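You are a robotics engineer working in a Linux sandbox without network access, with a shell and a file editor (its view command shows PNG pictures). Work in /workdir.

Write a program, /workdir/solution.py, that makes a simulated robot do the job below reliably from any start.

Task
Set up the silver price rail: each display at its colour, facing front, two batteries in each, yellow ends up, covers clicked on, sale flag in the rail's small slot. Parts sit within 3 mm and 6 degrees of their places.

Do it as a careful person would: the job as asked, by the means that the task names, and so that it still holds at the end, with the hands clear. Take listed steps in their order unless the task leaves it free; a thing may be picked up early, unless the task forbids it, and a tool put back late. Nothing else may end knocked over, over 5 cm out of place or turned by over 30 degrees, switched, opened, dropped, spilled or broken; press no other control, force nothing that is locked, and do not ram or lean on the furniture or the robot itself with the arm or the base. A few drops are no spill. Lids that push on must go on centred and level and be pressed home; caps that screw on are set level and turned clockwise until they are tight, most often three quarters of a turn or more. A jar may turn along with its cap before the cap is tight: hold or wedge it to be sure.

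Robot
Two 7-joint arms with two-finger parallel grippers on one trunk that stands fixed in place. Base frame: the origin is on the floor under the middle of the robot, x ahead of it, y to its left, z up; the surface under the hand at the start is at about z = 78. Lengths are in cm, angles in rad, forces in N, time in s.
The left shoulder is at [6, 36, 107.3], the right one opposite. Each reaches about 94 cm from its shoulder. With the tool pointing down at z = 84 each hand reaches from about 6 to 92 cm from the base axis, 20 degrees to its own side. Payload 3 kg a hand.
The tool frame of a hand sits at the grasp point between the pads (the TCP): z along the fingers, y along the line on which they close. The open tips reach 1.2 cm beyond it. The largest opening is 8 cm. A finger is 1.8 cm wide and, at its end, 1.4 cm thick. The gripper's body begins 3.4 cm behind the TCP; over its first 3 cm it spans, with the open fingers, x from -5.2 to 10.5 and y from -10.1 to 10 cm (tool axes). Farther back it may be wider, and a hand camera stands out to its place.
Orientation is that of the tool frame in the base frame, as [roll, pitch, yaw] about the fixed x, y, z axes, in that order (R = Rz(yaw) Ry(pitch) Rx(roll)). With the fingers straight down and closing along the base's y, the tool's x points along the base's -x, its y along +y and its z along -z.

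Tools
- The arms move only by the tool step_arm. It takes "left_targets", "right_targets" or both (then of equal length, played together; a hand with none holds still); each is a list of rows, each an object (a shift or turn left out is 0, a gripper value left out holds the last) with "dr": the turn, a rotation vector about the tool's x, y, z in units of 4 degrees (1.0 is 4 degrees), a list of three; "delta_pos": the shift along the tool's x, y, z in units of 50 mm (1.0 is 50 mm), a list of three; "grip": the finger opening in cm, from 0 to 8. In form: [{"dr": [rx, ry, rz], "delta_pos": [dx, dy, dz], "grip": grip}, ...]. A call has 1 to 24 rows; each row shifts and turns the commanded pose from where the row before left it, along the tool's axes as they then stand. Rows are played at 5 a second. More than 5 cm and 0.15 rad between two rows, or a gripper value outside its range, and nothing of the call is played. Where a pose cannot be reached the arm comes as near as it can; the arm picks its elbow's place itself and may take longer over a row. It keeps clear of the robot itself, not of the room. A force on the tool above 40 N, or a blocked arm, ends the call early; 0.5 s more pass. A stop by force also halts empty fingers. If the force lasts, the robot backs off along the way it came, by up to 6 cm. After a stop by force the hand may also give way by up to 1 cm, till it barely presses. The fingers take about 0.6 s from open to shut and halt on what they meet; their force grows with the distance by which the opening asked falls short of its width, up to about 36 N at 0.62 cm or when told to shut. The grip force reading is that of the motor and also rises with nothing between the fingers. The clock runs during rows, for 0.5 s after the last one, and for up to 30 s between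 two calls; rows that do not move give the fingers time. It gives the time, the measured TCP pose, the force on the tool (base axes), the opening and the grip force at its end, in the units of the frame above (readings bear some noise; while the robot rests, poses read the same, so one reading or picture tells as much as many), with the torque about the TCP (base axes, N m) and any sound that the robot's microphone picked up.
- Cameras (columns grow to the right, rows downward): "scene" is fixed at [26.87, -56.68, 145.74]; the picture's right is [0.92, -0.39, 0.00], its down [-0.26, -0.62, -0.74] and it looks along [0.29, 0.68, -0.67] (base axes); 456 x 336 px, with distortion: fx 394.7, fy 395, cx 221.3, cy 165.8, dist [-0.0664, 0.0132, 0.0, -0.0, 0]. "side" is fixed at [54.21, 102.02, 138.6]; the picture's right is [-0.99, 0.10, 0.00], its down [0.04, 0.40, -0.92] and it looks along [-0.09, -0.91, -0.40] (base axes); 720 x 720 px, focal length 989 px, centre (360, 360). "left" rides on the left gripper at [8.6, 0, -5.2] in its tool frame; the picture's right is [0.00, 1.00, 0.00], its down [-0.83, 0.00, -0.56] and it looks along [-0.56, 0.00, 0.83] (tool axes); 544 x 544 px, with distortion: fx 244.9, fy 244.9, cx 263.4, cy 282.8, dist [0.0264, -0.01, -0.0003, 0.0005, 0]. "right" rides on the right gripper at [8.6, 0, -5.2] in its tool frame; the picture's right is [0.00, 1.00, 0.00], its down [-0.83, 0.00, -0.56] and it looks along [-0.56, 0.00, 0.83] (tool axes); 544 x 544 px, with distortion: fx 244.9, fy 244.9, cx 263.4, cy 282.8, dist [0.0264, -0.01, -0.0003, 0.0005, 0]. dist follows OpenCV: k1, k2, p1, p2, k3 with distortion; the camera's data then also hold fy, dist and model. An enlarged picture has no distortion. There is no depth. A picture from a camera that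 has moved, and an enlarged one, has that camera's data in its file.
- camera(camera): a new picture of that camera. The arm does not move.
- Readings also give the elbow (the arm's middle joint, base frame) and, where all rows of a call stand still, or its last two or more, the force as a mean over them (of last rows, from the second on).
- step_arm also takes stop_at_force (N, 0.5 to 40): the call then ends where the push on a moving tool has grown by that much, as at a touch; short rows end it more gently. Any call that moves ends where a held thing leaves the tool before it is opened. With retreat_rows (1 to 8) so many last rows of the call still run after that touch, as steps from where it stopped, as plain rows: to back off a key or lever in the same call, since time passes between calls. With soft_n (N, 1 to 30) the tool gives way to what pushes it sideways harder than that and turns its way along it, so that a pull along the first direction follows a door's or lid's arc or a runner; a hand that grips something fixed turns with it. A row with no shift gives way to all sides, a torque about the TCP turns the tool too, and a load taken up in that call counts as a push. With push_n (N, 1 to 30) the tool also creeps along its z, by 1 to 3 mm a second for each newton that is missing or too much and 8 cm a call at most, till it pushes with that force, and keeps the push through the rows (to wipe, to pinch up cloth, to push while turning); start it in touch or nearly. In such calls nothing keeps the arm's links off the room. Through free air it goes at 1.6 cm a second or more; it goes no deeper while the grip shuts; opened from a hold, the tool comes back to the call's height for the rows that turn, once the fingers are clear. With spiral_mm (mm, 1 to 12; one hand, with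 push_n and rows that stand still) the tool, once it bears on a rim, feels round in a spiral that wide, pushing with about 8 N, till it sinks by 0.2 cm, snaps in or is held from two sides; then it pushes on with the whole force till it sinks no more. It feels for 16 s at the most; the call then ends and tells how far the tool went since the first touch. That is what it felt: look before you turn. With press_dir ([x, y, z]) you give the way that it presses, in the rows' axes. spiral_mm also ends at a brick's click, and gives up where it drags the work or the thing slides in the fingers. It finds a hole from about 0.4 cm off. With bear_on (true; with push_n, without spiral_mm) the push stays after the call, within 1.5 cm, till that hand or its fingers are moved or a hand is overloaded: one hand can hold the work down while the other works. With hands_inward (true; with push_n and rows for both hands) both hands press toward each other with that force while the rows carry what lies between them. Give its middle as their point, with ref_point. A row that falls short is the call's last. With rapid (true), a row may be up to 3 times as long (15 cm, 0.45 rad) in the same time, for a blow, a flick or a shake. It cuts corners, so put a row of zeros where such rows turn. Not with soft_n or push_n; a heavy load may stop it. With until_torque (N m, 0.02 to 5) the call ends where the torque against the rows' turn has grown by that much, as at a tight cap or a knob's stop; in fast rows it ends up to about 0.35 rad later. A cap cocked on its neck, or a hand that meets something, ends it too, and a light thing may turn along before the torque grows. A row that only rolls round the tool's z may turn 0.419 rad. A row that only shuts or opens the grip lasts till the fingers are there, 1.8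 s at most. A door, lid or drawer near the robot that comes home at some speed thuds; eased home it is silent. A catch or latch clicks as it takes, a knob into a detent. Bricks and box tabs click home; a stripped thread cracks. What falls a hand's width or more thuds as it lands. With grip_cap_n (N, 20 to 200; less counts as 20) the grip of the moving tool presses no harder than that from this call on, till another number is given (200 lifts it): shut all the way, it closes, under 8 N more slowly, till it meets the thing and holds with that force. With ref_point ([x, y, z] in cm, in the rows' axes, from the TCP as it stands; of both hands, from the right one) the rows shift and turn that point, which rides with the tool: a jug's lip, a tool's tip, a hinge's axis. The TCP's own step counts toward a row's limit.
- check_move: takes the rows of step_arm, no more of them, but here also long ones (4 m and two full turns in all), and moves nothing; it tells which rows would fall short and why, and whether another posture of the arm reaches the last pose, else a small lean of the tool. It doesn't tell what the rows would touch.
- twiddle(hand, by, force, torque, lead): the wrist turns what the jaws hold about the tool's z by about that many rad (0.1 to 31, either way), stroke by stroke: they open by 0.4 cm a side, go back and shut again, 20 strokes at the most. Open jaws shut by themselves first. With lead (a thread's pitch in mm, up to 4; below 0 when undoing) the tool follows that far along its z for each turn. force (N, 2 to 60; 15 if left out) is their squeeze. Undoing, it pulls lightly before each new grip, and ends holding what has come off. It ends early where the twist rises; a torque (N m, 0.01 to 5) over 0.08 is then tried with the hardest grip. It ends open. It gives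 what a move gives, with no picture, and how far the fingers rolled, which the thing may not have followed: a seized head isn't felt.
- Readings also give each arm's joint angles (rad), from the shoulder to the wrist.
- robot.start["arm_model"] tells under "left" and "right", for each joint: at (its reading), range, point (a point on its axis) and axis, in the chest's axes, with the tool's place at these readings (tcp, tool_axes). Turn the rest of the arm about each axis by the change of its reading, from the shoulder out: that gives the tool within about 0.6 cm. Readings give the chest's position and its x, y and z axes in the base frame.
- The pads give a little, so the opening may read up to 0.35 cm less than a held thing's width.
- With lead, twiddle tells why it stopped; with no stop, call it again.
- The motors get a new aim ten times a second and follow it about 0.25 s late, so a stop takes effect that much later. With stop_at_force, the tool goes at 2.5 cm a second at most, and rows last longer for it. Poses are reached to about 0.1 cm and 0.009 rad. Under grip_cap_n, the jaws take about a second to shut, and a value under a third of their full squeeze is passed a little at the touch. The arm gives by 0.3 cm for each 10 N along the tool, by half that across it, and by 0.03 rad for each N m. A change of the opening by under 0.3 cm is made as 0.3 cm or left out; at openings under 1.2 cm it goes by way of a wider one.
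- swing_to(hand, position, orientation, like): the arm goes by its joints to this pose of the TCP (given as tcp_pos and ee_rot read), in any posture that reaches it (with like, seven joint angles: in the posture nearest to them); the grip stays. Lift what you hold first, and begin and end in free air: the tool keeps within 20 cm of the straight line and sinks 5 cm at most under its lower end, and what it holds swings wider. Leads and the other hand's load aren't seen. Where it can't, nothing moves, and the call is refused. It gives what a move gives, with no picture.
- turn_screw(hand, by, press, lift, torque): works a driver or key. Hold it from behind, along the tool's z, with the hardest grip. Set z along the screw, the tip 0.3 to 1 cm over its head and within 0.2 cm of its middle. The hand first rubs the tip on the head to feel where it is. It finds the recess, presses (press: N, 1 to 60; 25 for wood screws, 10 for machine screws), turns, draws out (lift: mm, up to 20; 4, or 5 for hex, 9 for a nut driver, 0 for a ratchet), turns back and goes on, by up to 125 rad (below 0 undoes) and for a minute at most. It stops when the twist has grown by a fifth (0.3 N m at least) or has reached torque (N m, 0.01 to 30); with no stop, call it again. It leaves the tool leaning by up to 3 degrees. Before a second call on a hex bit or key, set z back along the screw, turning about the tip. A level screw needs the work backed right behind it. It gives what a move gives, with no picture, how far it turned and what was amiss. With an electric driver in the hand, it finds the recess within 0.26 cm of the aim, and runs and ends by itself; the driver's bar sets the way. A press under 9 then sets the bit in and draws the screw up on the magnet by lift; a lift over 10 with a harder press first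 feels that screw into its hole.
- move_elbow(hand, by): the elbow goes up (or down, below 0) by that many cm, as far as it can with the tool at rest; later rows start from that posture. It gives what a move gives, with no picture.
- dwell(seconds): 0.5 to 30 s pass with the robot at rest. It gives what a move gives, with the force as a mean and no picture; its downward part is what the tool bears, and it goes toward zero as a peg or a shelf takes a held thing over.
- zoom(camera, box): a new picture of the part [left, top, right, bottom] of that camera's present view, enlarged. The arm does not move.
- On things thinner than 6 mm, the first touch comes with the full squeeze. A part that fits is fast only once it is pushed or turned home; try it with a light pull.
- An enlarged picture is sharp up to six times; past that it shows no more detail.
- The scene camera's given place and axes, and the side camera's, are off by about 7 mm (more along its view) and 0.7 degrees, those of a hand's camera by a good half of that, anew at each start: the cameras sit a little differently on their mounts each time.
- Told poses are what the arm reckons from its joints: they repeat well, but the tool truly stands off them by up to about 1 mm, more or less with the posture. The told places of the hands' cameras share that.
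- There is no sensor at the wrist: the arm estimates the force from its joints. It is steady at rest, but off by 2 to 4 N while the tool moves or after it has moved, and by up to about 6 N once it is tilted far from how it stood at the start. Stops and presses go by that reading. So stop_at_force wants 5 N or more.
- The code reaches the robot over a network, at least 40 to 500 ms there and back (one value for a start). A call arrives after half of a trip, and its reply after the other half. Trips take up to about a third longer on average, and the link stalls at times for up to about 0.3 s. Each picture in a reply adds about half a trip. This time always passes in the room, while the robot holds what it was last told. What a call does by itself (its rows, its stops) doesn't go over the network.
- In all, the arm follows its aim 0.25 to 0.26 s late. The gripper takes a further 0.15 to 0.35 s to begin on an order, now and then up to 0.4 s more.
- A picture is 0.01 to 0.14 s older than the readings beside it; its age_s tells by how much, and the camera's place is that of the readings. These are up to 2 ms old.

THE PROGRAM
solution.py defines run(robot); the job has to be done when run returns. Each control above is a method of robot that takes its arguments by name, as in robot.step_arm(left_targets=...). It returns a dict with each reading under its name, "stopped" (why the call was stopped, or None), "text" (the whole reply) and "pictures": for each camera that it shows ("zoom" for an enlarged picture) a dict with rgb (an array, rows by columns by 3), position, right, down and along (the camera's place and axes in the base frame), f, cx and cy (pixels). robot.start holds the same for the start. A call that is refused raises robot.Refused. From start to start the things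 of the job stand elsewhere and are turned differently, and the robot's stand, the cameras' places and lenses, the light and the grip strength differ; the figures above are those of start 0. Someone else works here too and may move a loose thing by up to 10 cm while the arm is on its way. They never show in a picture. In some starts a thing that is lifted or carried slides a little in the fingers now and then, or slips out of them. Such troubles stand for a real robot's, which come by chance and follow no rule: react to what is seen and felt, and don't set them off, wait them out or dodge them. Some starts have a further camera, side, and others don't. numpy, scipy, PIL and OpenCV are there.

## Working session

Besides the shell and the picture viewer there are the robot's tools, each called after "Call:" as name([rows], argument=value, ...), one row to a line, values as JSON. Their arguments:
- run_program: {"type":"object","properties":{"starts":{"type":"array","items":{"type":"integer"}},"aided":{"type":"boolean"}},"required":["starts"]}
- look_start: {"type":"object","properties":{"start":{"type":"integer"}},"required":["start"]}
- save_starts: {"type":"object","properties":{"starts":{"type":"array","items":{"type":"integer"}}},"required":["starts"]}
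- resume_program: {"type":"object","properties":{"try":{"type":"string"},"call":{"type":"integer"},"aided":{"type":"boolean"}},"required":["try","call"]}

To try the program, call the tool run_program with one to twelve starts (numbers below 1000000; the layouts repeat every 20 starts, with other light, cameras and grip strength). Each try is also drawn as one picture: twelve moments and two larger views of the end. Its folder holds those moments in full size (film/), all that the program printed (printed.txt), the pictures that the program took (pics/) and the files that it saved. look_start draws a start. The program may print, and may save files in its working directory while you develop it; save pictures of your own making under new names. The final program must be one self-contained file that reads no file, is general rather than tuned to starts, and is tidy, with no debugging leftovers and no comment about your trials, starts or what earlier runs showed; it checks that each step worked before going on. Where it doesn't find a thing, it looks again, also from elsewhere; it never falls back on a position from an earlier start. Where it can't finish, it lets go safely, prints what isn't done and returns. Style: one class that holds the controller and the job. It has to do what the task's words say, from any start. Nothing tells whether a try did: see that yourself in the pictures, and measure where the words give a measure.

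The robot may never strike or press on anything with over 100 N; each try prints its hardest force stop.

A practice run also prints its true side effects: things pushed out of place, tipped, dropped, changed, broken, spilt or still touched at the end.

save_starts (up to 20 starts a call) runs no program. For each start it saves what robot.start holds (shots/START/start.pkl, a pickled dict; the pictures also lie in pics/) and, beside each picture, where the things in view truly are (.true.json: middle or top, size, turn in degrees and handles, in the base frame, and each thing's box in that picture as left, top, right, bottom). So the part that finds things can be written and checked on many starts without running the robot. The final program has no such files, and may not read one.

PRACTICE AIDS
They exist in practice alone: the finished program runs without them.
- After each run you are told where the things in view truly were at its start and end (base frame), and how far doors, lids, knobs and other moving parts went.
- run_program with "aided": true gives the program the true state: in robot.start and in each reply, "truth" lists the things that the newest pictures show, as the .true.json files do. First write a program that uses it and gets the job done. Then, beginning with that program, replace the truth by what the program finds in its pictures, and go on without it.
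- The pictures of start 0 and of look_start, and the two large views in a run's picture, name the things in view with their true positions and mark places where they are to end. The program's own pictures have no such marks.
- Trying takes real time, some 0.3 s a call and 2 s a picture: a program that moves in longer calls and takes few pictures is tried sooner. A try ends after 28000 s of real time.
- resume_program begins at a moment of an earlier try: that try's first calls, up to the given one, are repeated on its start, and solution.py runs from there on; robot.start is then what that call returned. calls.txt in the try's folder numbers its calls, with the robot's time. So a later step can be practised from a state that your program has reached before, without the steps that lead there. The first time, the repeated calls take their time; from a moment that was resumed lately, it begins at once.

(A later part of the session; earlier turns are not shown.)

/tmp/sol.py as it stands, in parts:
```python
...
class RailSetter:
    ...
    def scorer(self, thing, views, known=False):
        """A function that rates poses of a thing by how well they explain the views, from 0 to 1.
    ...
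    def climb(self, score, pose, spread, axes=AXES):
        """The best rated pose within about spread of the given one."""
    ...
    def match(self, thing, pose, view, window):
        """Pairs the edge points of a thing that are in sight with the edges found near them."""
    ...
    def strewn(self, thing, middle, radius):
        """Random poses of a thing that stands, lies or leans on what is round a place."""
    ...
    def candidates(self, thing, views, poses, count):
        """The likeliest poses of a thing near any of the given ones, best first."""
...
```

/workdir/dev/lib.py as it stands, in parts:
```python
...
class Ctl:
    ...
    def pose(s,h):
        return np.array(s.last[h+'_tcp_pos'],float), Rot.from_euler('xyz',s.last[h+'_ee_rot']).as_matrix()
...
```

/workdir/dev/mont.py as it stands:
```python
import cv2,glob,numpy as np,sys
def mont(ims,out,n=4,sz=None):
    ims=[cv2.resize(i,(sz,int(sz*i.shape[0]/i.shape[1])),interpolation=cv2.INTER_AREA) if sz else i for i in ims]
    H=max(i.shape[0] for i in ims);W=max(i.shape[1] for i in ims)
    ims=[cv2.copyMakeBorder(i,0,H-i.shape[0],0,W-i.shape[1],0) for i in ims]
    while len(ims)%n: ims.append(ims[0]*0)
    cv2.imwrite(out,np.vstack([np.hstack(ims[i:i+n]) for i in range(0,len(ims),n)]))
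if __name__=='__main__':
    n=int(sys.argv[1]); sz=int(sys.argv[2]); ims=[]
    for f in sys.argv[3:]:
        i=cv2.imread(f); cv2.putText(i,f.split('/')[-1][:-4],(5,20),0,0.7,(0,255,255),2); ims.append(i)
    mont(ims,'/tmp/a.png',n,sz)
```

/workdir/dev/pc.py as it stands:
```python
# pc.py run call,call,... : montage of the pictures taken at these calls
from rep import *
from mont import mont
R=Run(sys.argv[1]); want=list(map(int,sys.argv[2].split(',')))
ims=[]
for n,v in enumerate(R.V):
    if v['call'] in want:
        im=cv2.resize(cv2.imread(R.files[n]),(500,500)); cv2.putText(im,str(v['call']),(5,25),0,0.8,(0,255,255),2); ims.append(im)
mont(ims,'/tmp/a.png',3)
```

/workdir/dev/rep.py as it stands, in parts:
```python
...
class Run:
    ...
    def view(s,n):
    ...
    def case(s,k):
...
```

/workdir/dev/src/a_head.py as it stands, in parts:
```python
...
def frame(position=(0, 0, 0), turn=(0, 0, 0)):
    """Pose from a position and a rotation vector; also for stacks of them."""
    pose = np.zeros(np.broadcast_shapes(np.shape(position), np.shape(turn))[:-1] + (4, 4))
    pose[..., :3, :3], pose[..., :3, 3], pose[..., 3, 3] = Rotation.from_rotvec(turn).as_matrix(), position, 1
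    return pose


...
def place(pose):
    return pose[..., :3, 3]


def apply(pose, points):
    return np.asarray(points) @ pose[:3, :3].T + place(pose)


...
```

Call:
run_program(starts=[60,61,62,63,64,65,66,67], aided=true)

```text
start 60: the program ran to its end; ended at 796 s after 364 calls; force stops 0; side effects: none; picture: runs/058_start60/film.png
truly, at the start (base frame, cm): price display middle [53.5, 4.1, 82.0], turned -90.0 degrees; battery middle [53.0, -16.0, 81.9], turned -90.0 degrees; battery middle [53.0, -20.5, 81.9], turned -90.0 degrees; price display middle [53.5, -7.3, 82.0], turned -90.0 degrees; battery middle [53.0, -25.0, 81.9], turned -90.0 degrees; battery middle [48.0, -16.0, 81.9], turned -90.0 degrees; price display middle [53.5, 15.5, 82.0], turned -90.0 degrees; battery middle [48.0, -20.5, 81.9], turned -90.0 degrees; battery middle [48.0, -25.0, 81.9], turned -90.0 degrees; sale flag middle [61.8, -23.5, 83.6], turned -90.0 degrees; battery cover middle [47.5, 4.1, 80.4], turned -90.0 degrees; battery cover middle [46.1, -10.5, 80.4], turned 142.0 degrees; battery cover middle [47.5, 15.5, 80.4], turned -90.0 degrees; parts board middle [55.2, -3.5, 79.6], turned -90.0 degrees; sample cup middle [79.0, 15.5, 80.9], turned -90.0 degrees; delivery note middle [74.4, -20.0, 78.0], turned -95.0 degrees
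truly, at the end (base frame, cm): price display middle [62.5, 13.5, 84.4], turned -90.0 degrees; battery middle [62.5, 11.5, 86.6], turned -45.0 degrees; battery middle [62.5, 1.5, 86.6], turned -94.0 degrees; price display middle [62.5, 3.4, 84.4], turned -90.0 degrees; battery middle [62.5, -8.5, 86.6], turned -135.0 degrees; battery middle [62.4, 15.5, 86.6], turned -46.0 degrees; price display middle [62.5, -6.5, 84.4], turned -90.0 degrees; battery middle [62.5, 5.5, 86.6], turned -90.0 degrees; battery middle [62.5, -4.6, 86.6], turned -92.0 degrees; sale flag middle [62.5, -14.0, 85.8], turned -90.0 degrees; battery cover middle [62.5, 3.4, 88.2], turned -90.0 degrees; battery cover middle [62.5, -6.5, 88.2], turned 90.0 degrees; battery cover middle [62.5, 13.5, 88.2], turned -90.0 degrees
truly, parts that move: right bench drawer slides from 0 (shut) to 380 (open) mm: 0 at the start, 0 to 0 on the way, 0 at the end
dR1; dR1; dR1; bR0- MOVED battery [7. 1.] nofit bat M68 0.23 nograsp@88 refind@88 [ -9.5 -26.    1.2] up1.0; bR1; bR1; bR1; bR1; bR1; bL1; cL1; cL0- MOVED cover [-4.  6.] nograsp@259 refind@260 [-15.    3.2  -0.4] up1.0; cL1 MOVED rail [-4. -4.] nofit dis M152 0.37 refind@283 [0. 0. 0.] up1.0; cL1; sR1; The price rail is set up.
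real 2274 cpu 175 pics 131

start 61: the program ran to its end; ended at 888 s after 437 calls; force stops 0; side effects: none; picture: runs/058_start61/film.png
truly, at the start (base frame, cm): price display middle [53.5, 19.1, 82.0], turned -90.0 degrees; battery middle [53.0, -1.0, 81.9], turned -90.0 degrees; battery middle [53.0, -5.5, 81.9], turned -90.0 degrees; price display middle [53.5, 7.7, 82.0], turned -90.0 degrees; battery middle [53.0, -10.0, 81.9], turned -90.0 degrees; battery middle [48.0, -1.0, 81.9], turned -90.0 degrees; price display middle [53.5, 30.5, 82.0], turned -90.0 degrees; battery middle [48.0, -5.5, 81.9], turned -90.0 degrees; battery middle [48.0, -10.0, 81.9], turned -90.0 degrees; sale flag middle [61.8, -8.5, 83.6], turned -90.0 degrees; battery cover middle [47.5, 19.1, 80.4], turned -90.0 degrees; battery cover middle [47.5, 7.7, 80.4], turned -90.0 degrees; battery cover middle [46.0, 33.1, 80.4], turned 112.0 degrees; parts board middle [55.3, 11.5, 79.6], turned -90.0 degrees; price rail middle [62.5, 16.0, 80.9], turned -90.0 degrees
truly, at the end (base frame, cm): price display middle [62.6, 28.5, 84.4], turned -90.0 degrees; battery middle [62.6, 26.4, 86.6], turned -91.0 degrees; battery middle [62.5, 16.5, 86.6], turned -50.0 degrees; price display middle [62.5, 18.4, 84.4], turned -90.0 degrees; battery middle [62.5, 6.5, 86.6], turned -45.0 degrees; battery middle [62.6, 30.5, 86.6], turned -46.0 degrees; price display middle [62.5, 8.5, 84.4], turned -90.0 degrees; battery middle [62.5, 20.5, 86.6], turned -90.0 degrees; battery middle [62.5, 10.5, 86.6], turned -45.0 degrees; sale flag middle [62.5, 1.0, 85.8], turned -90.0 degrees; battery cover middle [62.6, 28.5, 88.2], turned -90.0 degrees; battery cover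 middle [62.5, 18.4, 88.2], turned -90.0 degrees; battery cover middle [62.5, 8.5, 88.2], turned 90.0 degrees
truly, parts that move: spray bottle trigger turns from 0 (shut) to 20 (open) degrees: -0 at the start, -0 to -0 on the way, -0 at the end; right bench drawer slides from 0 (shut) to 380 (open) mm: 0 at the start, 0 to 0 on the way, 0 at the end
dL1 MOVED rail [ 5. -6.] nofit rai M39 0.32 refind@35 [-0.  0.  0.] up1.0; dL1; dL1; bL1; bL1; bL1; bL0- MOVED battery [-2.  3.] nofit bat M107 0.16 nograsp@170 refind@170 [-14.4 -21.6   1.1] up1.0; bL1; bL1 slid 1.2 nofit bat M129 0.59; bL1; cL1; cL1; cL0- shove@299 c-0.4 [ -8.6 -19.4]>[ -9.9 -12. ] r z-1.00 refind@309 [-16.4  17.   -0.5] up1.0; cL1; sL0- MOVED sale flag [-9.  1.] nofit sal M183 0.13 nograsp@399 refind@399 [ -0.7 -24.5   2.8] up1.0; sL1; The price rail is set up.
real 2360 cpu 259 pics 164

start 62: the program ran to its end; ended at 728 s after 378 calls; force stops 0; side effects: none; picture: runs/058_start62/film.png
truly, at the start (base frame, cm): price display middle [43.5, 9.1, 82.0], turned -90.0 degrees; battery middle [43.0, -11.0, 81.9], turned -90.0 degrees; battery middle [43.0, -15.5, 81.9], turned -90.0 degrees; price display middle [43.5, -2.3, 82.0], turned -90.0 degrees; battery middle [43.0, -20.0, 81.9], turned -90.0 degrees; battery middle [38.0, -11.0, 81.9], turned -90.0 degrees; price display middle [43.5, 20.5, 82.0], turned -90.0 degrees; battery middle [38.0, -15.5, 81.9], turned -90.0 degrees; battery middle [38.0, -20.0, 81.9], turned -90.0 degrees; sale flag middle [51.8, -18.5, 83.6], turned -90.0 degrees; battery cover middle [35.8, 8.6, 80.4], turned -117.0 degrees; battery cover middle [37.5, -2.3, 80.4], turned -90.0 degrees; battery cover middle [37.8, 21.4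, 80.4], turned -105.0 degrees; parts board middle [45.3, 1.5, 79.6], turned -90.0 degrees; delivery note middle [64.4, -15.0, 78.0], turned -95.0 degrees; price rail middle [52.5, 6.0, 80.9], turned -90.0 degrees
truly, at the end (base frame, cm): price display middle [52.5, 18.5, 84.4], turned -90.0 degrees; battery middle [52.5, 16.5, 86.6], turned -46.0 degrees; battery middle [52.5, 6.6, 86.6], turned -179.0 degrees; price display middle [52.5, 8.5, 84.4], turned -90.0 degrees; battery middle [52.5, -3.4, 86.6], turned -90.0 degrees; battery middle [52.5, 20.5, 86.6], turned -45.0 degrees; price display middle [52.5, -1.4, 84.4], turned -90.0 degrees; battery middle [52.5, 10.6, 86.6], turned -45.0 degrees; battery middle [52.5, 0.5, 86.6], turned -45.0 degrees; sale flag middle [52.5, -9.0, 85.8], turned -90.0 degrees; battery cover middle [52.5, 8.5, 88.2], turned -90.0 degrees; battery cover middle [52.5, -1.4, 88.2], turned -90.0 degrees; battery cover middle [52.5, 18.5, 88.2], turned -90.0 degrees
truly, parts that move: right bench drawer slides from 0 (shut) to 380 (open) mm: 0 at the start, 0 to 0 on the way, 0 at the end
dR1; dR2; dR1 MOVED rail [-3.  1.] nofit rai M66 0.44 refind@82 [ 0. -0.  0.] up1.0 nofit dis M74 0.60 nofit dis M75 0.60; bR1; bR1; bR0- MOVED battery [ 6. -3.] nofit bat M98 0.14 nograsp@149 refind@149 [ -9.5 -21.5   1.1] up1.0; bR1; bR1; bR1; bR0- MOVED battery [ 7. -4.] nofit bat M131 0.06 nograsp@237 refind@237 [-14.5 -17.    1.1] up1.0; bR1; cR1; cR1; cL1; sL2; The price rail is set up.
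real 2070 cpu 188 pics 139

start 63: the program ran to its end; ended at 1402 s after 919 calls; force stops 3, the hardest at 50 N; side effects: none; picture: runs/058_start63/film.png
truly, at the start (base frame, cm): price display middle [48.5, 4.1, 82.0], turned -90.0 degrees; battery middle [48.0, -16.0, 81.9], turned -90.0 degrees; battery middle [48.0, -20.5, 81.9], turned -90.0 degrees; price display middle [48.5, -7.3, 82.0], turned -90.0 degrees; battery middle [48.0, -25.0, 81.9], turned -90.0 degrees; battery middle [43.0, -16.0, 81.9], turned -90.0 degrees; price display middle [48.5, 15.5, 82.0], turned -90.0 degrees; battery middle [43.0, -20.5, 81.9], turned -90.0 degrees; battery middle [43.0, -25.0, 81.9], turned -90.0 degrees; sale flag middle [56.8, -23.5, 83.6], turned -90.0 degrees; battery cover middle [44.1, 1.8, 80.4], turned 104.0 degrees; battery cover middle [44.2, -9.9, 80.4], turned 87.0 degrees; battery cover middle [42.5, 15.5, 80.4], turned -90.0 degrees; parts board middle [50.2, -3.5, 79.6], turned -90.0 degrees; delivery note middle [69.4, -20.0, 78.0], turned -95.0 degrees; price rail middle [57.5, 1.0, 80.9], turned -90.0 degrees
truly, at the end (base frame, cm): price display middle [57.6, 13.6, 84.4], turned -90.0 degrees; battery middle [57.5, 11.6, 86.6], turned -45.0 degrees; battery middle [57.6, 1.5, 86.6], turned -87.0 degrees; price display middle [57.6, 3.5, 84.4], turned -90.0 degrees; battery middle [57.6, -8.4, 86.6], turned -89.0 degrees; battery middle [57.6, 15.6, 86.6], turned -46.0 degrees; price display middle [57.5, -6.4, 84.4], turned -90.0 degrees; battery middle [57.5, 5.5, 86.6], turned -89.0 degrees; battery middle [57.5, -4.4, 86.6], turned -128.0 degrees; sale flag middle [57.6, -14.0, 85.8], turned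 -90.0 degrees; battery cover middle [57.6, 3.5, 88.2], turned 90.0 degrees; battery cover middle [57.5, -6.4, 88.2], turned 90.0 degrees; battery cover middle [57.6, 13.6, 88.2], turned -90.0 degrees
truly, parts that move: spray bottle trigger turns from 0 (shut) to 20 (open) degrees: -0 at the start, -0 to -0 on the way, -0 at the end; right bench drawer slides from 0 (shut) to 380 (open) mm: 0 at the start, 0 to 0 on the way, 0 at the end
dR1; dR1; dR0- MOVED rail [1. 9.] SLIP@72 z96.3 refind@73 [-7.6 -9.8  2.1] up1.0; dR14- STOP@132  stop); the commanded pose is now the measured one refind@262 [ -6.5 -11.    1.8] up1.0; dR14- STOP@285  stop); the commanded pose is now the measured one refind@419 [ -6.3 -11.    1.8] up1.0; dR14- slid 0.9 STOP@443  stop); the commanded pose is now the measured one refind@573 [ -6.2 -11.1   1.9] up1.0; dR0- SLIP@593 z95.39 refind@594 [-5.2 -7.   1.9] up1.0; bR1 nofit dis M375 0.32 refind@615 [0. 0. 0.] up1.0; dR0- MOVED display [-4. -4.] nofit dis M385 0.32 nograsp@642 refind@642 [-5.3  3.1  1.9] up1.0; dR1 nofit dis M395 0.58 nofit dis M396 0.58; bR0- SLIP@683 z91.29 refind@684 [-14.5 -26.1   1.1] up1.0; bR1; bR1; bR0- MOVED battery [ 5. -3.] nofit bat M424 0.11 nograsp@740 refind@740 [-14.4 -21.6   1.1] up1.0; bR1; bR1; bR1; cR1; cR1; cR1; sR1; The price rail is set up.
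real 4525 cpu 402 pics 367

start 64: the program ran to its end; ended at 1115 s after 507 calls; force stops 0; side effects: none; picture: runs/058_start64/film.png
truly, at the start (base frame, cm): price display middle [53.5, 9.1, 82.0], turned -90.0 degrees; battery middle [53.0, -11.0, 81.9], turned -90.0 degrees; battery middle [53.0, -15.5, 81.9], turned -90.0 degrees; price display middle [53.5, -2.3, 82.0], turned -90.0 degrees; battery middle [53.0, -20.0, 81.9], turned -90.0 degrees; battery middle [48.0, -11.0, 81.9], turned -90.0 degrees; price display middle [53.5, 20.5, 82.0], turned -90.0 degrees; battery middle [48.0, -15.5, 81.9], turned -90.0 degrees; battery middle [48.0, -20.0, 81.9], turned -90.0 degrees; sale flag middle [61.8, -18.5, 83.6], turned -90.0 degrees; battery cover middle [47.5, 9.1, 80.4], turned -90.0 degrees; battery cover middle [47.5, -2.3, 80.4], turned -90.0 degrees; battery cover middle [46.3, 18.7, 80.4], turned 44.0 degrees; delivery note middle [74.4, -15.0, 78.0], turned -95.0 degrees; parts board middle [55.3, 1.5, 79.6], turned -90.0 degrees; sample cup middle [79.0, 20.5, 80.9], turned -90.0 degrees
truly, at the end (base frame, cm): price display middle [62.5, 18.5, 84.4], turned -90.0 degrees; battery middle [62.5, 16.5, 86.6], turned 0.0 degrees; battery middle [62.6, 10.4, 86.6], turned -100.0 degrees; price display middle [62.5, 8.4, 84.4], turned -90.0 degrees; battery middle [62.5, -3.5, 86.6], turned -45.0 degrees; battery middle [62.4, 20.5, 86.6], turned -91.0 degrees; price display middle [62.5, -1.6, 84.4], turned -90.0 degrees; battery middle [62.6, 6.4, 86.6], turned -98.0 degrees; battery middle [62.5, 0.5, 86.6], turned -45.0 degrees; sale flag middle [62.5, -9.1, 85.8], turned -90.0 degrees; battery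 cover middle [62.5, 8.4, 88.2], turned -90.0 degrees; battery cover middle [62.5, -1.6, 88.2], turned -90.0 degrees; battery cover middle [62.5, 18.5, 88.2], turned 90.0 degrees
truly, parts that move: right bench drawer slides from 0 (shut) to 380 (open) mm: 0 at the start, 0 to 0 on the way, 0 at the end
dR1; dL1; dL1; bL1; bL1; bR0- MOVED parts board [-8. -3.] nofit bat M90 0.16 nograsp@132 refind@132 [ -7.3 -18.4   1. ] up1.0; bR1 nofit dis M96 0.33 refind@155 [0. 0. 0.] up1.0; bR0- nofit bat M106 0.05 nograsp@182 refind@182 [ -9.5 -17.1   1. ] up1.0; bR1 MOVED battery [-1. -4.]; bR0- nofit bat M119 0.44 nograsp@220 refind@221 [ -9.5 -17.1   1.1] up1.0; bL1; bR0- nofit bat M133 0.10 nograsp@283 refind@283 [-14.6 -17.1   1. ] up1.0; bL1; cL0- nograsp@331 refind@332 [-15.   -8.4  -0.5] up1.0; cL0- MOVED cover [7. 1.] nofit cov M150 0.29 nograsp@346 refind@346 [-15.   -8.4  -0.6] up1.0; cL0- nograsp@365 refind@366 [-15.    3.   -0.5] up1.0; cL1; cL0- nofit cov M167 0.42 nograsp@408 refind@408 [-16.2  12.6  -0.5] up1.0; cL1; cL1; sR0- nofit sal M189 0.18 nograsp@471 refind@471 [ -0.3 -24.5   2.7] up1.0; sR1; The price rail is set up.
real 2763 cpu 267 pics 191

start 65: the program ran to its end; ended at 803 s after 425 calls; force stops 0; side effects: none; picture: runs/058_start65/film.png
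truly, at the start (base frame, cm): price display middle [48.5, 19.1, 82.0], turned -90.0 degrees; battery middle [48.0, -1.0, 81.9], turned -90.0 degrees; battery middle [48.0, -5.5, 81.9], turned -90.0 degrees; price display middle [48.5, 7.7, 82.0], turned -90.0 degrees; battery middle [48.0, -10.0, 81.9], turned -90.0 degrees; battery middle [43.0, -1.0, 81.9], turned -90.0 degrees; price display middle [48.5, 30.5, 82.0], turned -90.0 degrees; battery middle [43.0, -5.5, 81.9], turned -90.0 degrees; battery middle [43.0, -10.0, 81.9], turned -90.0 degrees; sale flag middle [56.8, -8.5, 83.6], turned -90.0 degrees; battery cover middle [42.5, 19.1, 80.4], turned -90.0 degrees; battery cover middle [42.5, 7.7, 80.4], turned -90.0 degrees; battery cover middle [42.5, 30.5, 80.4], turned -90.0 degrees; parts board middle [50.3, 11.5, 79.6], turned -90.0 degrees; price rail middle [57.5, 16.0, 80.9], turned -90.0 degrees; crumpled paper middle [68.1, 9.4, 79.6]
truly, at the end (base frame, cm): price display middle [57.5, 28.5, 84.4], turned -90.0 degrees; battery middle [57.5, 26.6, 86.6], turned 0.0 degrees; battery middle [57.4, 16.6, 86.6], turned -31.0 degrees; price display middle [57.5, 18.5, 84.4], turned -90.0 degrees; battery middle [57.6, 6.5, 86.6], turned -46.0 degrees; battery middle [57.5, 30.5, 86.6], turned -45.0 degrees; price display middle [57.5, 8.5, 84.4], turned -90.0 degrees; battery middle [57.5, 20.6, 86.6], turned -46.0 degrees; battery middle [57.5, 10.5, 86.6], turned -45.0 degrees; sale flag middle [57.5, 1.0, 85.8], turned -90.0 degrees; battery cover middle [57.5, 8.5, 88.2], turned -90.0 degrees; battery cover middle [57.5, 18.5, 88.2], turned -90.0 degrees; battery cover middle [57.5, 28.5, 88.2], turned -90.0 degrees
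truly, parts that move: right bench drawer slides from 0 (shut) to 380 (open) mm: 0 at the start, 0 to 0 on the way, 0 at the end; spray bottle trigger turns from 0 (shut) to 20 (open) degrees: -0 at the start, -0 to -0 on the way, -0 at the end
dL1; dL1; dL2; bL1; bL1; bL1; bL1; bL0- MOVED battery [7. 4.] nofit bat M115 0.19 nograsp@179 refind@179 [ -9.5 -17.    1. ] up1.0; bL1; bL1; cL0- MOVED parts board [4. 0.] nofit cov M143 0.23 nograsp@240 refind@240 [-18.3   3.7  -0.6] up1.0; cL1 nofit dis M149 0.34 refind@261 [0. 0. 0.] up1.0; cL0- shove@291 c1.7 [-11.4  -3.2]>[-11.6   1. ] l z-1.00 refind@299 [-15.   -8.3  -0.5] up1.0; cL0- MOVED cover [3. 0.] nofit cov M163 0.44 nograsp@337 refind@337 [-15.   -8.3  -0.5] up1.0; cL1; cL1; sL1; The price rail is set up.
real 2206 cpu 252 pics 160

start 66: the program ran to its end; ended at 639 s after 365 calls; force stops 0; side effects: none; picture: runs/058_start66/film.png
truly, at the start (base frame, cm): price display middle [48.5, 19.1, 82.0], turned -90.0 degrees; battery middle [48.0, -1.0, 81.9], turned -90.0 degrees; battery middle [48.0, -5.5, 81.9], turned -90.0 degrees; price display middle [48.5, 7.7, 82.0], turned -90.0 degrees; battery middle [48.0, -10.0, 81.9], turned -90.0 degrees; battery middle [43.0, -1.0, 81.9], turned -90.0 degrees; price display middle [48.5, 30.5, 82.0], turned -90.0 degrees; battery middle [43.0, -5.5, 81.9], turned -90.0 degrees; battery middle [43.0, -10.0, 81.9], turned -90.0 degrees; sale flag middle [56.8, -8.5, 83.6], turned -90.0 degrees; battery cover middle [40.9, 21.1, 80.4], turned -26.0 degrees; battery cover middle [43.1, 6.1, 80.4], turned -108.0 degrees; battery cover middle [42.5, 30.5, 80.4], turned -90.0 degrees; delivery note middle [69.4, -5.0, 78.0], turned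 -95.0 degrees; crumpled paper middle [68.1, 9.5, 79.6]; spray bottle trigger middle [84.8, 17.1, 100.5], turned to -0.0 degrees (shut 0.0, open 20.0)
truly, at the end (base frame, cm): price display middle [57.5, 28.5, 84.4], turned -90.0 degrees; battery middle [57.6, 26.5, 86.6], turned -90.0 degrees; battery middle [57.4, 16.5, 86.6], turned -46.0 degrees; price display middle [57.5, 18.5, 84.4], turned -90.0 degrees; battery middle [57.5, 6.6, 86.6], turned -44.0 degrees; battery middle [57.6, 30.6, 86.6], turned -45.0 degrees; price display middle [57.5, 8.5, 84.4], turned -90.0 degrees; battery middle [57.5, 20.5, 86.6], turned -45.0 degrees; battery middle [57.5, 10.5, 86.6], turned -45.0 degrees; sale flag middle [57.5, 1.0, 85.8], turned -90.0 degrees; battery cover middle [57.5, 18.5, 88.2], turned -90.0 degrees; battery cover middle [57.5, 8.5, 88.2], turned -90.0 degrees; battery cover middle [57.5, 28.5, 88.2], turned -90.0 degrees
truly, parts that move: spray bottle trigger turns from 0 (shut) to 20 (open) degrees: -0 at the start, -0 to -0 on the way, -0 at the end; right bench drawer slides from 0 (shut) to 380 (open) mm: 0 at the start, 0 to 0 on the way, 0 at the end
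dL0- MOVED display [-6.  7.] nofit dis M36 0.21 nograsp@28 refind@28 [-9.1 14.4  1.1] up1.0; dL1; dL1; dL1; bL1; bL1; bL1; bL1; bL1; bL1 MOVED rail [-5.  7.] nofit dis M127 0.24 refind@216 [0. 0. 0.] up1.0; cL0- MOVED cover [5. 7.] nofit cov M139 0.25 nograsp@245 refind@245 [-14.4  -9.9  -0.5] up1.0; cL1; cL1; cL1; sL2; The price rail is set up.
real 1928 cpu 179 pics 137

start 67: the program ran to its end; ended at 851 s after 469 calls; force stops 0; side effects: sponge tipped; sponge was pushed out of place; picture: runs/058_start67/film.png
truly, at the start (base frame, cm): price display middle [63.5, 4.1, 82.0], turned -90.0 degrees; battery middle [63.0, -16.0, 81.9], turned -90.0 degrees; battery middle [63.0, -20.5, 81.9], turned -90.0 degrees; price display middle [63.5, -7.3, 82.0], turned -90.0 degrees; battery middle [63.0, -25.0, 81.9], turned -90.0 degrees; battery middle [58.0, -16.0, 81.9], turned -90.0 degrees; price display middle [63.5, 15.5, 82.0], turned -90.0 degrees; battery middle [58.0, -20.5, 81.9], turned -90.0 degrees; battery middle [58.0, -25.0, 81.9], turned -90.0 degrees; sale flag middle [71.8, -23.5, 83.6], turned -90.0 degrees; battery cover middle [57.5, 4.1, 80.4], turned -90.0 degrees; battery cover middle [58.0, -10.0, 80.4], turned 84.0 degrees; battery cover middle [57.5, 15.5, 80.4], turned -90.0 degrees; price rail middle [72.5, 1.0, 80.9], turned -90.0 degrees; parts board middle [65.3, -3.5, 79.6], turned -90.0 degrees; sample cup middle [89.0, 15.5, 80.9], turned -90.0 degrees
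truly, at the end (base frame, cm): price display middle [72.5, 13.5, 84.4], turned -90.0 degrees; battery middle [72.5, 11.5, 86.6], turned -79.0 degrees; battery middle [72.6, 1.5, 86.6], turned -93.0 degrees; price display middle [72.5, 3.5, 84.4], turned -90.0 degrees; battery middle [72.6, -8.6, 86.6], turned -91.0 degrees; battery middle [72.5, 15.5, 86.6], turned -91.0 degrees; price display middle [72.5, -6.5, 84.4], turned -90.0 degrees; battery middle [72.5, 5.4, 86.6], turned -91.0 degrees; battery middle [72.5, -4.5, 86.6], turned -90.0 degrees; sale flag middle [72.7, -14.0, 85.8], turned -90.0 degrees; battery cover middle [72.5, 3.5, 88.2], turned -90.0 degrees; battery cover middle [72.5, -6.5, 88.2], turned 91.0 degrees; battery cover middle [72.5, 13.5, 88.2], turned -90.0 degrees
truly, parts that move: right bench drawer slides from 0 (shut) to 380 (open) mm: 0 at the start, 0 to 0 on the way, 0 at the end; spray bottle trigger turns from 0 (shut) to 20 (open) degrees: -0 at the start, -0 to -0 on the way, -0 at the end
dR1; dL0- MOVED display [ 2. -7.] nofit dis M48 0.37 nograsp@50 refind@50 [-9.1  3.2  1.1] up1.0; dL1; dL1; bR1; bR1; bR1 MOVED rail [3. 1.] nofit dis M97 0.38 refind@158 [0. 0. 0.] up1.0; bR1; bL0- SLIP@214 z93.61 refind@215 [-7.2 -9.9  0.8] up1.0; bL1; bR0- MOVED battery [7. 5.] nofit bat M132 0.12 nograsp@252 refind@252 [ 6.8  3.4 -1.8] up-0.8 ERR[  6.92  -0.99  -7.65   0.   139.53   0.  ]; cR1; cR1; sR1; bR0- shove@357 c18.5 [6.9 8.8]>[  6.9 -13.6] l z-1.00 refind@370 [-14.4 -17.    0.9] up1.0; bL1; cL1; The price rail is set up.
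real 2341 cpu 259 pics 162
```

```bash
cd /workdir/dev; grep -n "M13[2-9] \|M14[0-3] " ../runs/058_start67/log.txt | cut -c1-170; grep -n "cover" ../runs/058_start61/log.txt | head -12 | cut -c1-190; python3 pc.py 058_start67 254,256,258,260,262,264,266,268,270; cat c9.py; cat c7.py
```

```text
314:   M132 battery  [252] r 0.12 FAIL 
323:   M133 battery  [260, 262, 264, 266] r 0.57 moved [ 0.03  0.01  0.03 -0.17  0.24 -0.2 ] err [  0.12  -0.3    3.1    0.   170.99   0.  ] 
335:   M134 battery  [273, 276, 279, 283] r 0.67 moved [-0.03 -0.01  0.03  0.67 -0.7  -0.54] err [  6.92  -0.99  -7.65   0.   139.53   0.  ] 
336:FIT END False 0 ['MOVED battery [7. 5.]', 'nofit bat M132 0.12', 'nograsp@252', 'refind@252 [ 6.8  3.4 -1.8] up-0.8 ERR[  6.92  -0.99  -7.65   0.   139.53   0.  ]']
339:   M135 cover  [285] r 0.88 moved [ 0.06 -0.1   0.08 -0.14  0.22 -0.03] err [ 0.05 -0.1  -0.1  -0.56  0.21  0.  ] 
341:   M136 cover  [287] r 0.80 moved [ 0.01  0.01  0.01  0.18 -0.33  0.07] err [ 0.06 -0.09 -0.09 -0.49  0.18  0.  ] 
346:   M137 cover HELD [292] r 0.86 moved [-0.14  0.01  0.02  0.33 -0.31  0.58] err [ 0.1  -0.12 -0.11  0.24  0.62  0.  ] [-0.1  -0.01  0.82]
347:   M138 display  [292] r 0.75 moved [-0.05 -0.1   0.    0.1  -0.49  0.22] err [ 0.12 -0.05 -0.16  0.22  0.15  0.  ] 
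351:   M139 cover HELD [296] r 0.91 moved [-0.11  0.04  0.08  0.21 -0.6   0.43] err [-0.01  0.06 -0.21 -0.1   0.88  0.  ] [-0.21  0.03  0.9 ]
352:   M140 display  [292, 296] r 0.71 moved [-0.02 -0.04  0.04 -0.3  -0.01 -0.23] err [ 0.1  -0.09 -0.12 -0.01  0.27  0.  ] 
354:   M141 cover HELD [298] r 0.89 moved [ 0.   -0.01 -0.   -0.01 -0.07  0.1 ] err [ 0.03  0.05 -0.16 -0.18  0.33  1.  ] [-0.2   0.02  0.9 ]
355:   M142 display  [292, 298] r 0.72 moved [ 0.01  0.   -0.01  0.07 -0.01  0.08] err [ 0.11 -0.09 -0.13  0.07  0.22  0.  ] 
357:   M143 cover HELD [300] r 0.91 moved [ 0.    0.   -0.   -0.09  0.02 -0.1 ] err [ 0.04  0.03 -0.16 -0.11  0.39  1.  ] [-0.2   0.02  0.89]
49:   M33 cover  [4, 16, 6, 18] r 0.82 moved [ 0.02  0.02 -0.07  0.17 -0.53 -0.29] err [ 0.   -0.04  0.02 -0.3   0.3   0.  ] 
50:   M34 cover  [4, 16, 6, 18] r 0.81 moved [ 0.03 -0.03 -0.07 -0.4  -0.32  0.01] err [ 0.01 -0.03  0.03 -0.08  0.51  0.  ] 
51:   M35 cover  [4, 16, 6, 18] r 0.70 moved [-0.08 -0.17 -0.15 -3.27 -1.51  0.66] err [  2.88  -8.12  -0.03 -89.57   3.47   0.  ] 
321:FIT cover [47.51  7.67 80.43] call 248 l passes 0 at [0.  0.  0.8] way [ 0.  0. -1.] cl [-1.  0.  0.] c 0.0
323:   M144 cover  [250] r 0.92 moved [-0.11  0.02 -0.07 -0.17  0.13  0.07] err [-0.1  -0.01 -0.04 -0.01  0.61  0.  ] 
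325:   M145 cover  [252] r 0.92 moved [ 0.02 -0.05 -0.01 -0.03  0.2  -0.02] err [-0.08 -0.06 -0.05 -0.03  0.63  0.  ] 
330:   M146 cover HELD [257] r 0.92 moved [ 0.05 -0.11 -0.1   0.01  1.39  0.01] err [-0.12 -0.   -0.02 -0.46  1.09  0.  ] [-0.01 -0.1   0.8 ]
335:   M148 cover HELD [261] r 0.93 moved [ 0.   -0.    0.    0.01 -0.    0.02] err [-0.09 -0.05 -0.03  0.45  0.14  1.  ] [-0.01 -0.1   0.81]
338:   M150 cover HELD [263] r 0.91 moved [ 0.    0.   -0.01 -0.02  0.02 -0.03] err [-0.11 -0.04  0.03 -0.49  0.49  1.  ] [-0.  -0.1  0.8]
341:   M152 cover HELD [265] r 0.89 moved [-0.01  0.    0.03  0.05 -0.42 -0.02] err [-0.07 -0.03 -0.04 -0.41  0.57  1.  ] [-0.01 -0.1   0.83]
348:   M153 cover  [272] r 0.92 moved [-0.02 -0.05 -0.02 -0.76  0.19  0.26] err [-0.13 -0.09 -0.06 -0.21  0.79  0.  ] 
350:FIT cover [47.5  19.06 80.42] call 272 l passes 0 at [0.  0.  0.8] way [ 0.  0. -1.] cl [1. 0. 0.] c 0.0
# replay inspect (with turn choice) on logged 4-view sets of covers
from rep import *
for name in sys.argv[1:]:
    R=Run(name); o=[]
    for k,m in enumerate(R.M):
        if len(m['views'])<4 or m['thing'][1]!='cover' or R.V[m['views'][0]]['pic']['f']<300: continue
        c,th,vs,r=R.case(k); it=iter(vs); c.look_from=lambda *a:next(it); old=th.pose; conf=c.confirm
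        c.confirm=lambda t,p,v,least:conf(t,p,v,-1)
        if not c.inspect(th,old): o.append('none'); continue
        p=th.pose; T=[t for t in r['truth'] if t['name']==NAMES['cover']] if r['truth'] else None
        good='?'
        if T:
            t=min(T,key=lambda t:norm(place(p)-t['centre']))
            good='F' if norm(place(p)-t['centre'])>0.8 else 'T' if abs(np.degrees(np.arccos(np.clip(p[2,2],-1,1)))-t['tilt'])<12 else 'TURNED'
        o.append('%s%.2f/%.2f(%.1f)'%(good,c.scorer(th,vs)(p[None],blur=0.06)[0],r['rating'],p[2,2]))
    print(name,*o,flush=True)
# replay the stock-taking on logged survey views
from rep import *
for name in sys.argv[1:]:
    R=Run(name); k=next(i for i,m in enumerate(R.M) if m['thing'][1]=='display')
    c,th,vs,r=R.case(k); c.things=c.things[:2]
    allv=[R.view(n) for n in range(r['views'][0],r['views'][0]+10)]
    for v in allv: v.load=None
    hues=c.mark_hues(allv); o=[]
    for shape,hue,n in [(DISPLAY,h,1) for h in hues]+[(FLAG,RED,1),(BATTERY,YELLOW,6),(COVER,None,3)]:
        F=c.discover(shape,hue,vs,apply(c.board.pose,(0,0,-0.7)),(15,28,1.0),n)
        for t in F:
            p=apply(inv(c.rail.pose),place(t.pose))
            o.append('%s%.2f'%(shape.name[0],c.scorer(t,vs)(t.pose[None],blur=0.06)[0])+('(%.0f,%.0f,%+.0f)'%(p[0],p[1],t.pose[0,0]) if shape in (DISPLAY,FLAG) else '' if shape is COVER or min(abs(p[0]+9.5),abs(p[0]+14.5))+min(abs(p[1]+np.array([17,21.5,26])))<0.8 else 'BAD'))
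        if len(F)<n: o.append('MISSING')
    print(name[4:],*o,flush=True)
```

View /tmp/a.png

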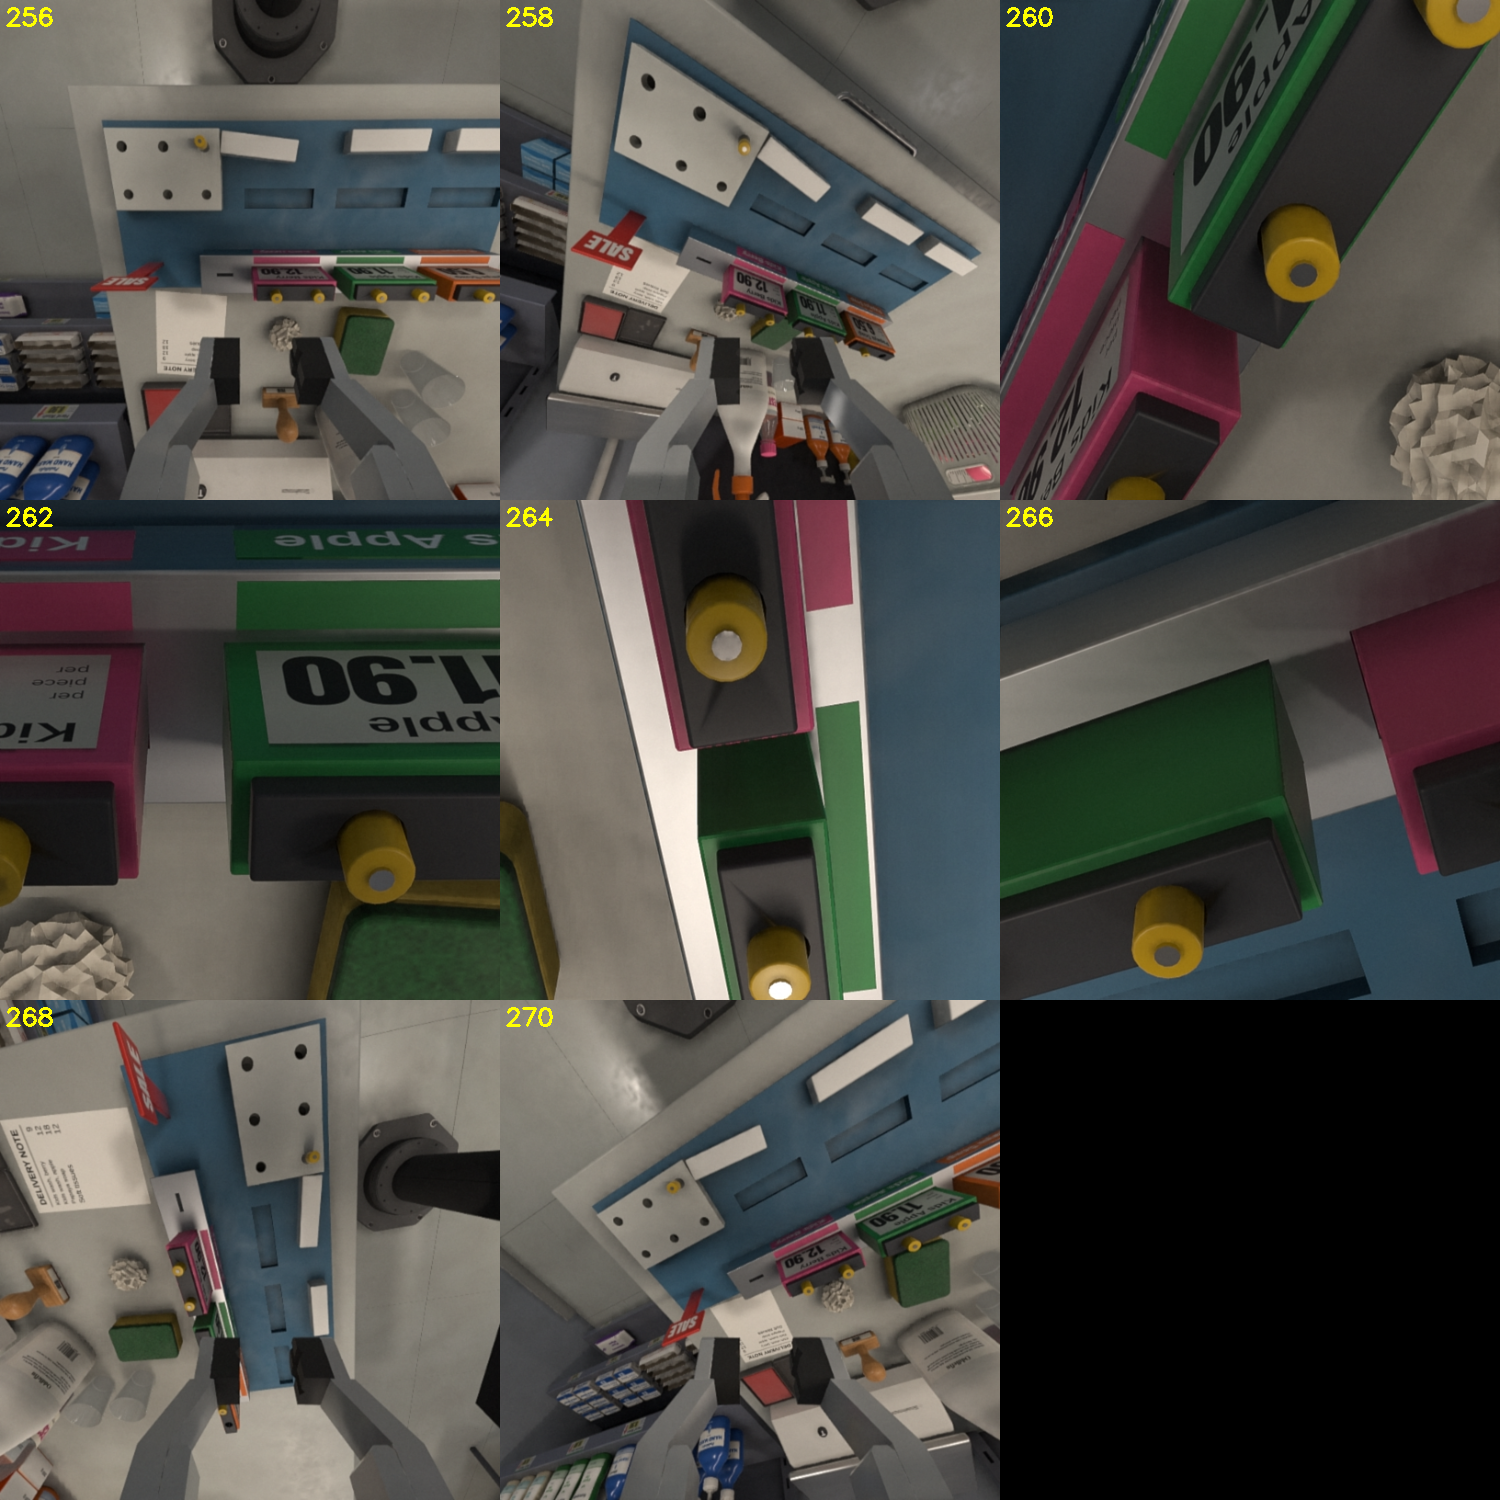

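```bash
cd /workdir/dev; python3 - <<'E'
import glob,re,os,collections,numpy as np
R=collections.defaultdict(list)
for f in sorted(glob.glob('../runs/05[0-9]*/log.txt')):
    for l in open(f):
        m=re.match(r'\s+M(\d+) (battery|display|sale flag|cover|rail) +\[(\d+), (\d+), (\d+), (\d+)\] r ([\d.]+) moved .* err \[(.*)\]',l)
        if not m or int(m[3])<24 and '056' in f or int(m[3])>int(m[4]) or int(m[4])>int(m[5]): continue
        e=np.array(m[8].split(),float); good=np.linalg.norm(e[:3])<0.7
        R[m[2],good].append((float(m[7]),os.path.basename(os.path.dirname(f))+':'+m[1]))
for k in sorted(R):
    v=sorted(R[k]); print(k,len(v),[x for x in (v[:7] if k[1] else v[-7:])], 'median',v[len(v)//2][0])
E
cat > q9.py <<'E'
from rep import *
R=Run(sys.argv[1]); k=int(sys.argv[2]); c,th,vs,r=R.case(k); th.pose=R.M[k]['thing'][3]
for calls in sys.argv[3:]:
    calls=list(map(int,calls.split(','))); vs=[R.view(n) for n,v in enumerate(R.V) if v['call'] in calls]
    for v in vs: v.load=None
    mid=np.r_[place(th.pose)[:2],place(c.board.pose)[2]]
    for _ in range(3):
        P=c.candidates(th,vs,c.strewn(th,mid,14),8); sc=c.scorer(th,vs)
        print(*['%s up%.1f %.2f |'%(apply(inv(c.rail.pose),place(p)).round(1),p[2,2],sc(p[None],blur=0.1)[0]) for p in P[:5]])
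    p=c.climb(sc,c.rail.pose@frame((-14.5,-17,1.05)),(0.2,0.2,0.1,0.02,0.02,0.1)); print('true',sc(p[None],blur=0.1),[sc(p[None],blur=b,count=n) for b,n in ((0.7,20),(0.5,100))])
E
python3 q9.py 058_start67 132 256,258 268,270
```

```text
('battery', np.False_) 25 [(0.57, '050_start11:112'), (0.57, '058_start64:121'), (0.57, '058_start67:133'), (0.59, '056_start40:142'), (0.62, '058_start67:169'), (0.63, '058_start67:170'), (0.67, '058_start67:134')] median 0.56
('battery', np.True_) 110 [(0.62, '058_start64:120'), (0.64, '056_start35:116'), (0.65, '056_start38:160'), (0.65, '056_start38:162'), (0.66, '056_start35:119'), (0.67, '056_start32:138'), (0.67, '058_start64:107')] median 0.83
('cover', np.False_) 19 [(0.65, '058_start61:170'), (0.66, '050_start7:178'), (0.66, '058_start65:160'), (0.67, '050_start0:179'), (0.68, '050_start7:179'), (0.68, '058_start65:161'), (0.7, '050_start0:182')] median 0.64
('cover', np.True_) 82 [(0.66, '050_start0:183'), (0.67, '050_start0:175'), (0.67, '050_start0:176'), (0.67, '050_start7:176'), (0.68, '050_start0:178'), (0.68, '050_start0:180'), (0.68, '050_start0:181')] median 0.84
('display', np.False_) 5 [(0.41, '058_start63:60'), (0.44, '058_start63:58'), (0.45, '058_start63:59'), (0.62, '050_start5:63'), (0.66, '052_start5:5')] median 0.45
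('display', np.True_) 73 [(0.68, '058_start63:267'), (0.68, '058_start63:368'), (0.7, '050_start3:66'), (0.7, '056_start41:51'), (0.7, '058_start63:162'), (0.71, '058_start63:386'), (0.71, '058_start63:61')] median 0.82
('rail', np.True_) 8 [(0.78, '058_start60:153'), (0.79, '058_start67:98'), (0.8, '058_start61:40'), (0.8, '058_start62:67'), (0.8, '058_start63:376'), (0.8, '058_start64:97'), (0.81, '058_start65:150')] median 0.8
('sale flag', np.True_) 26 [(0.76, '058_start64:190'), (0.78, '050_start9:177'), (0.78, '056_start32:205'), (0.78, '056_start37:187'), (0.79, '056_start41:194'), (0.79, '058_start61:184'), (0.8, '050_start1:206')] median 0.83
[-14.6 -17.1   0.9] up1.0 0.79 | [ 0.2 -6.9  6.8] up0.2 0.64 | [ 0.2 -6.8  6.8] up0.3 0.64 | [-0.1 -1.8  4.8] up-0.2 0.63 | [-0.5 -7.2  8.2] up-0.6 0.61 |
[-14.5 -17.1   0.9] up1.0 0.79 | [-0.3 -1.9  4.4] up-0.3 0.64 | [ 0.2 -6.8  6.9] up0.3 0.64 | [-0.9 -1.2  7.6] up-0.3 0.60 | [-1.  -4.5  7.2] up-0.1 0.60 |
[ 0.9 -4.7  5.9] up0.8 0.73 | [-0.2 -6.9  7.2] up-0.1 0.61 | [-1.1 -4.5  7.4] up-0.2 0.60 | [-0.3 -8.2  7.1] up-0.1 0.59 | [-0.6 -1.4  7.3] up-0.1 0.59 |
true [0.79] [array([0.74]), array([0.82])]
[-14.5 -17.1   0.9] up1.0 0.75 | [ 0.4 -6.8  6.7] up0.1 0.66 | [-0.2 -8.1  7.2] up-0.3 0.61 | [-0.6 -6.8  7.7] up-0.5 0.60 | [-0.3 -8.1  7.5] up-0.3 0.59 |
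[-14.5 -17.1   0.7] up1.0 0.74 | [ 8.6  1.6 -1.6] up-0.2 0.68 | [ 8.2  1.5 -1.5] up0.1 0.66 | [-0.1 -6.8  7.2] up-0.2 0.64 | [ 0.1 -6.8  7. ] up0.0 0.63 |
[-14.5 -17.1   0.8] up1.0 0.75 | [ 0.4 -6.8  6.6] up0.1 0.66 | [ 8.3  1.6 -1.5] up0.1 0.66 | [-0.1 -6.8  7.3] up-0.2 0.63 | [ 0.1 -8.1  7.3] up-0.2 0.60 |
true [0.75] [array([0.77]), array([0.79])]
```

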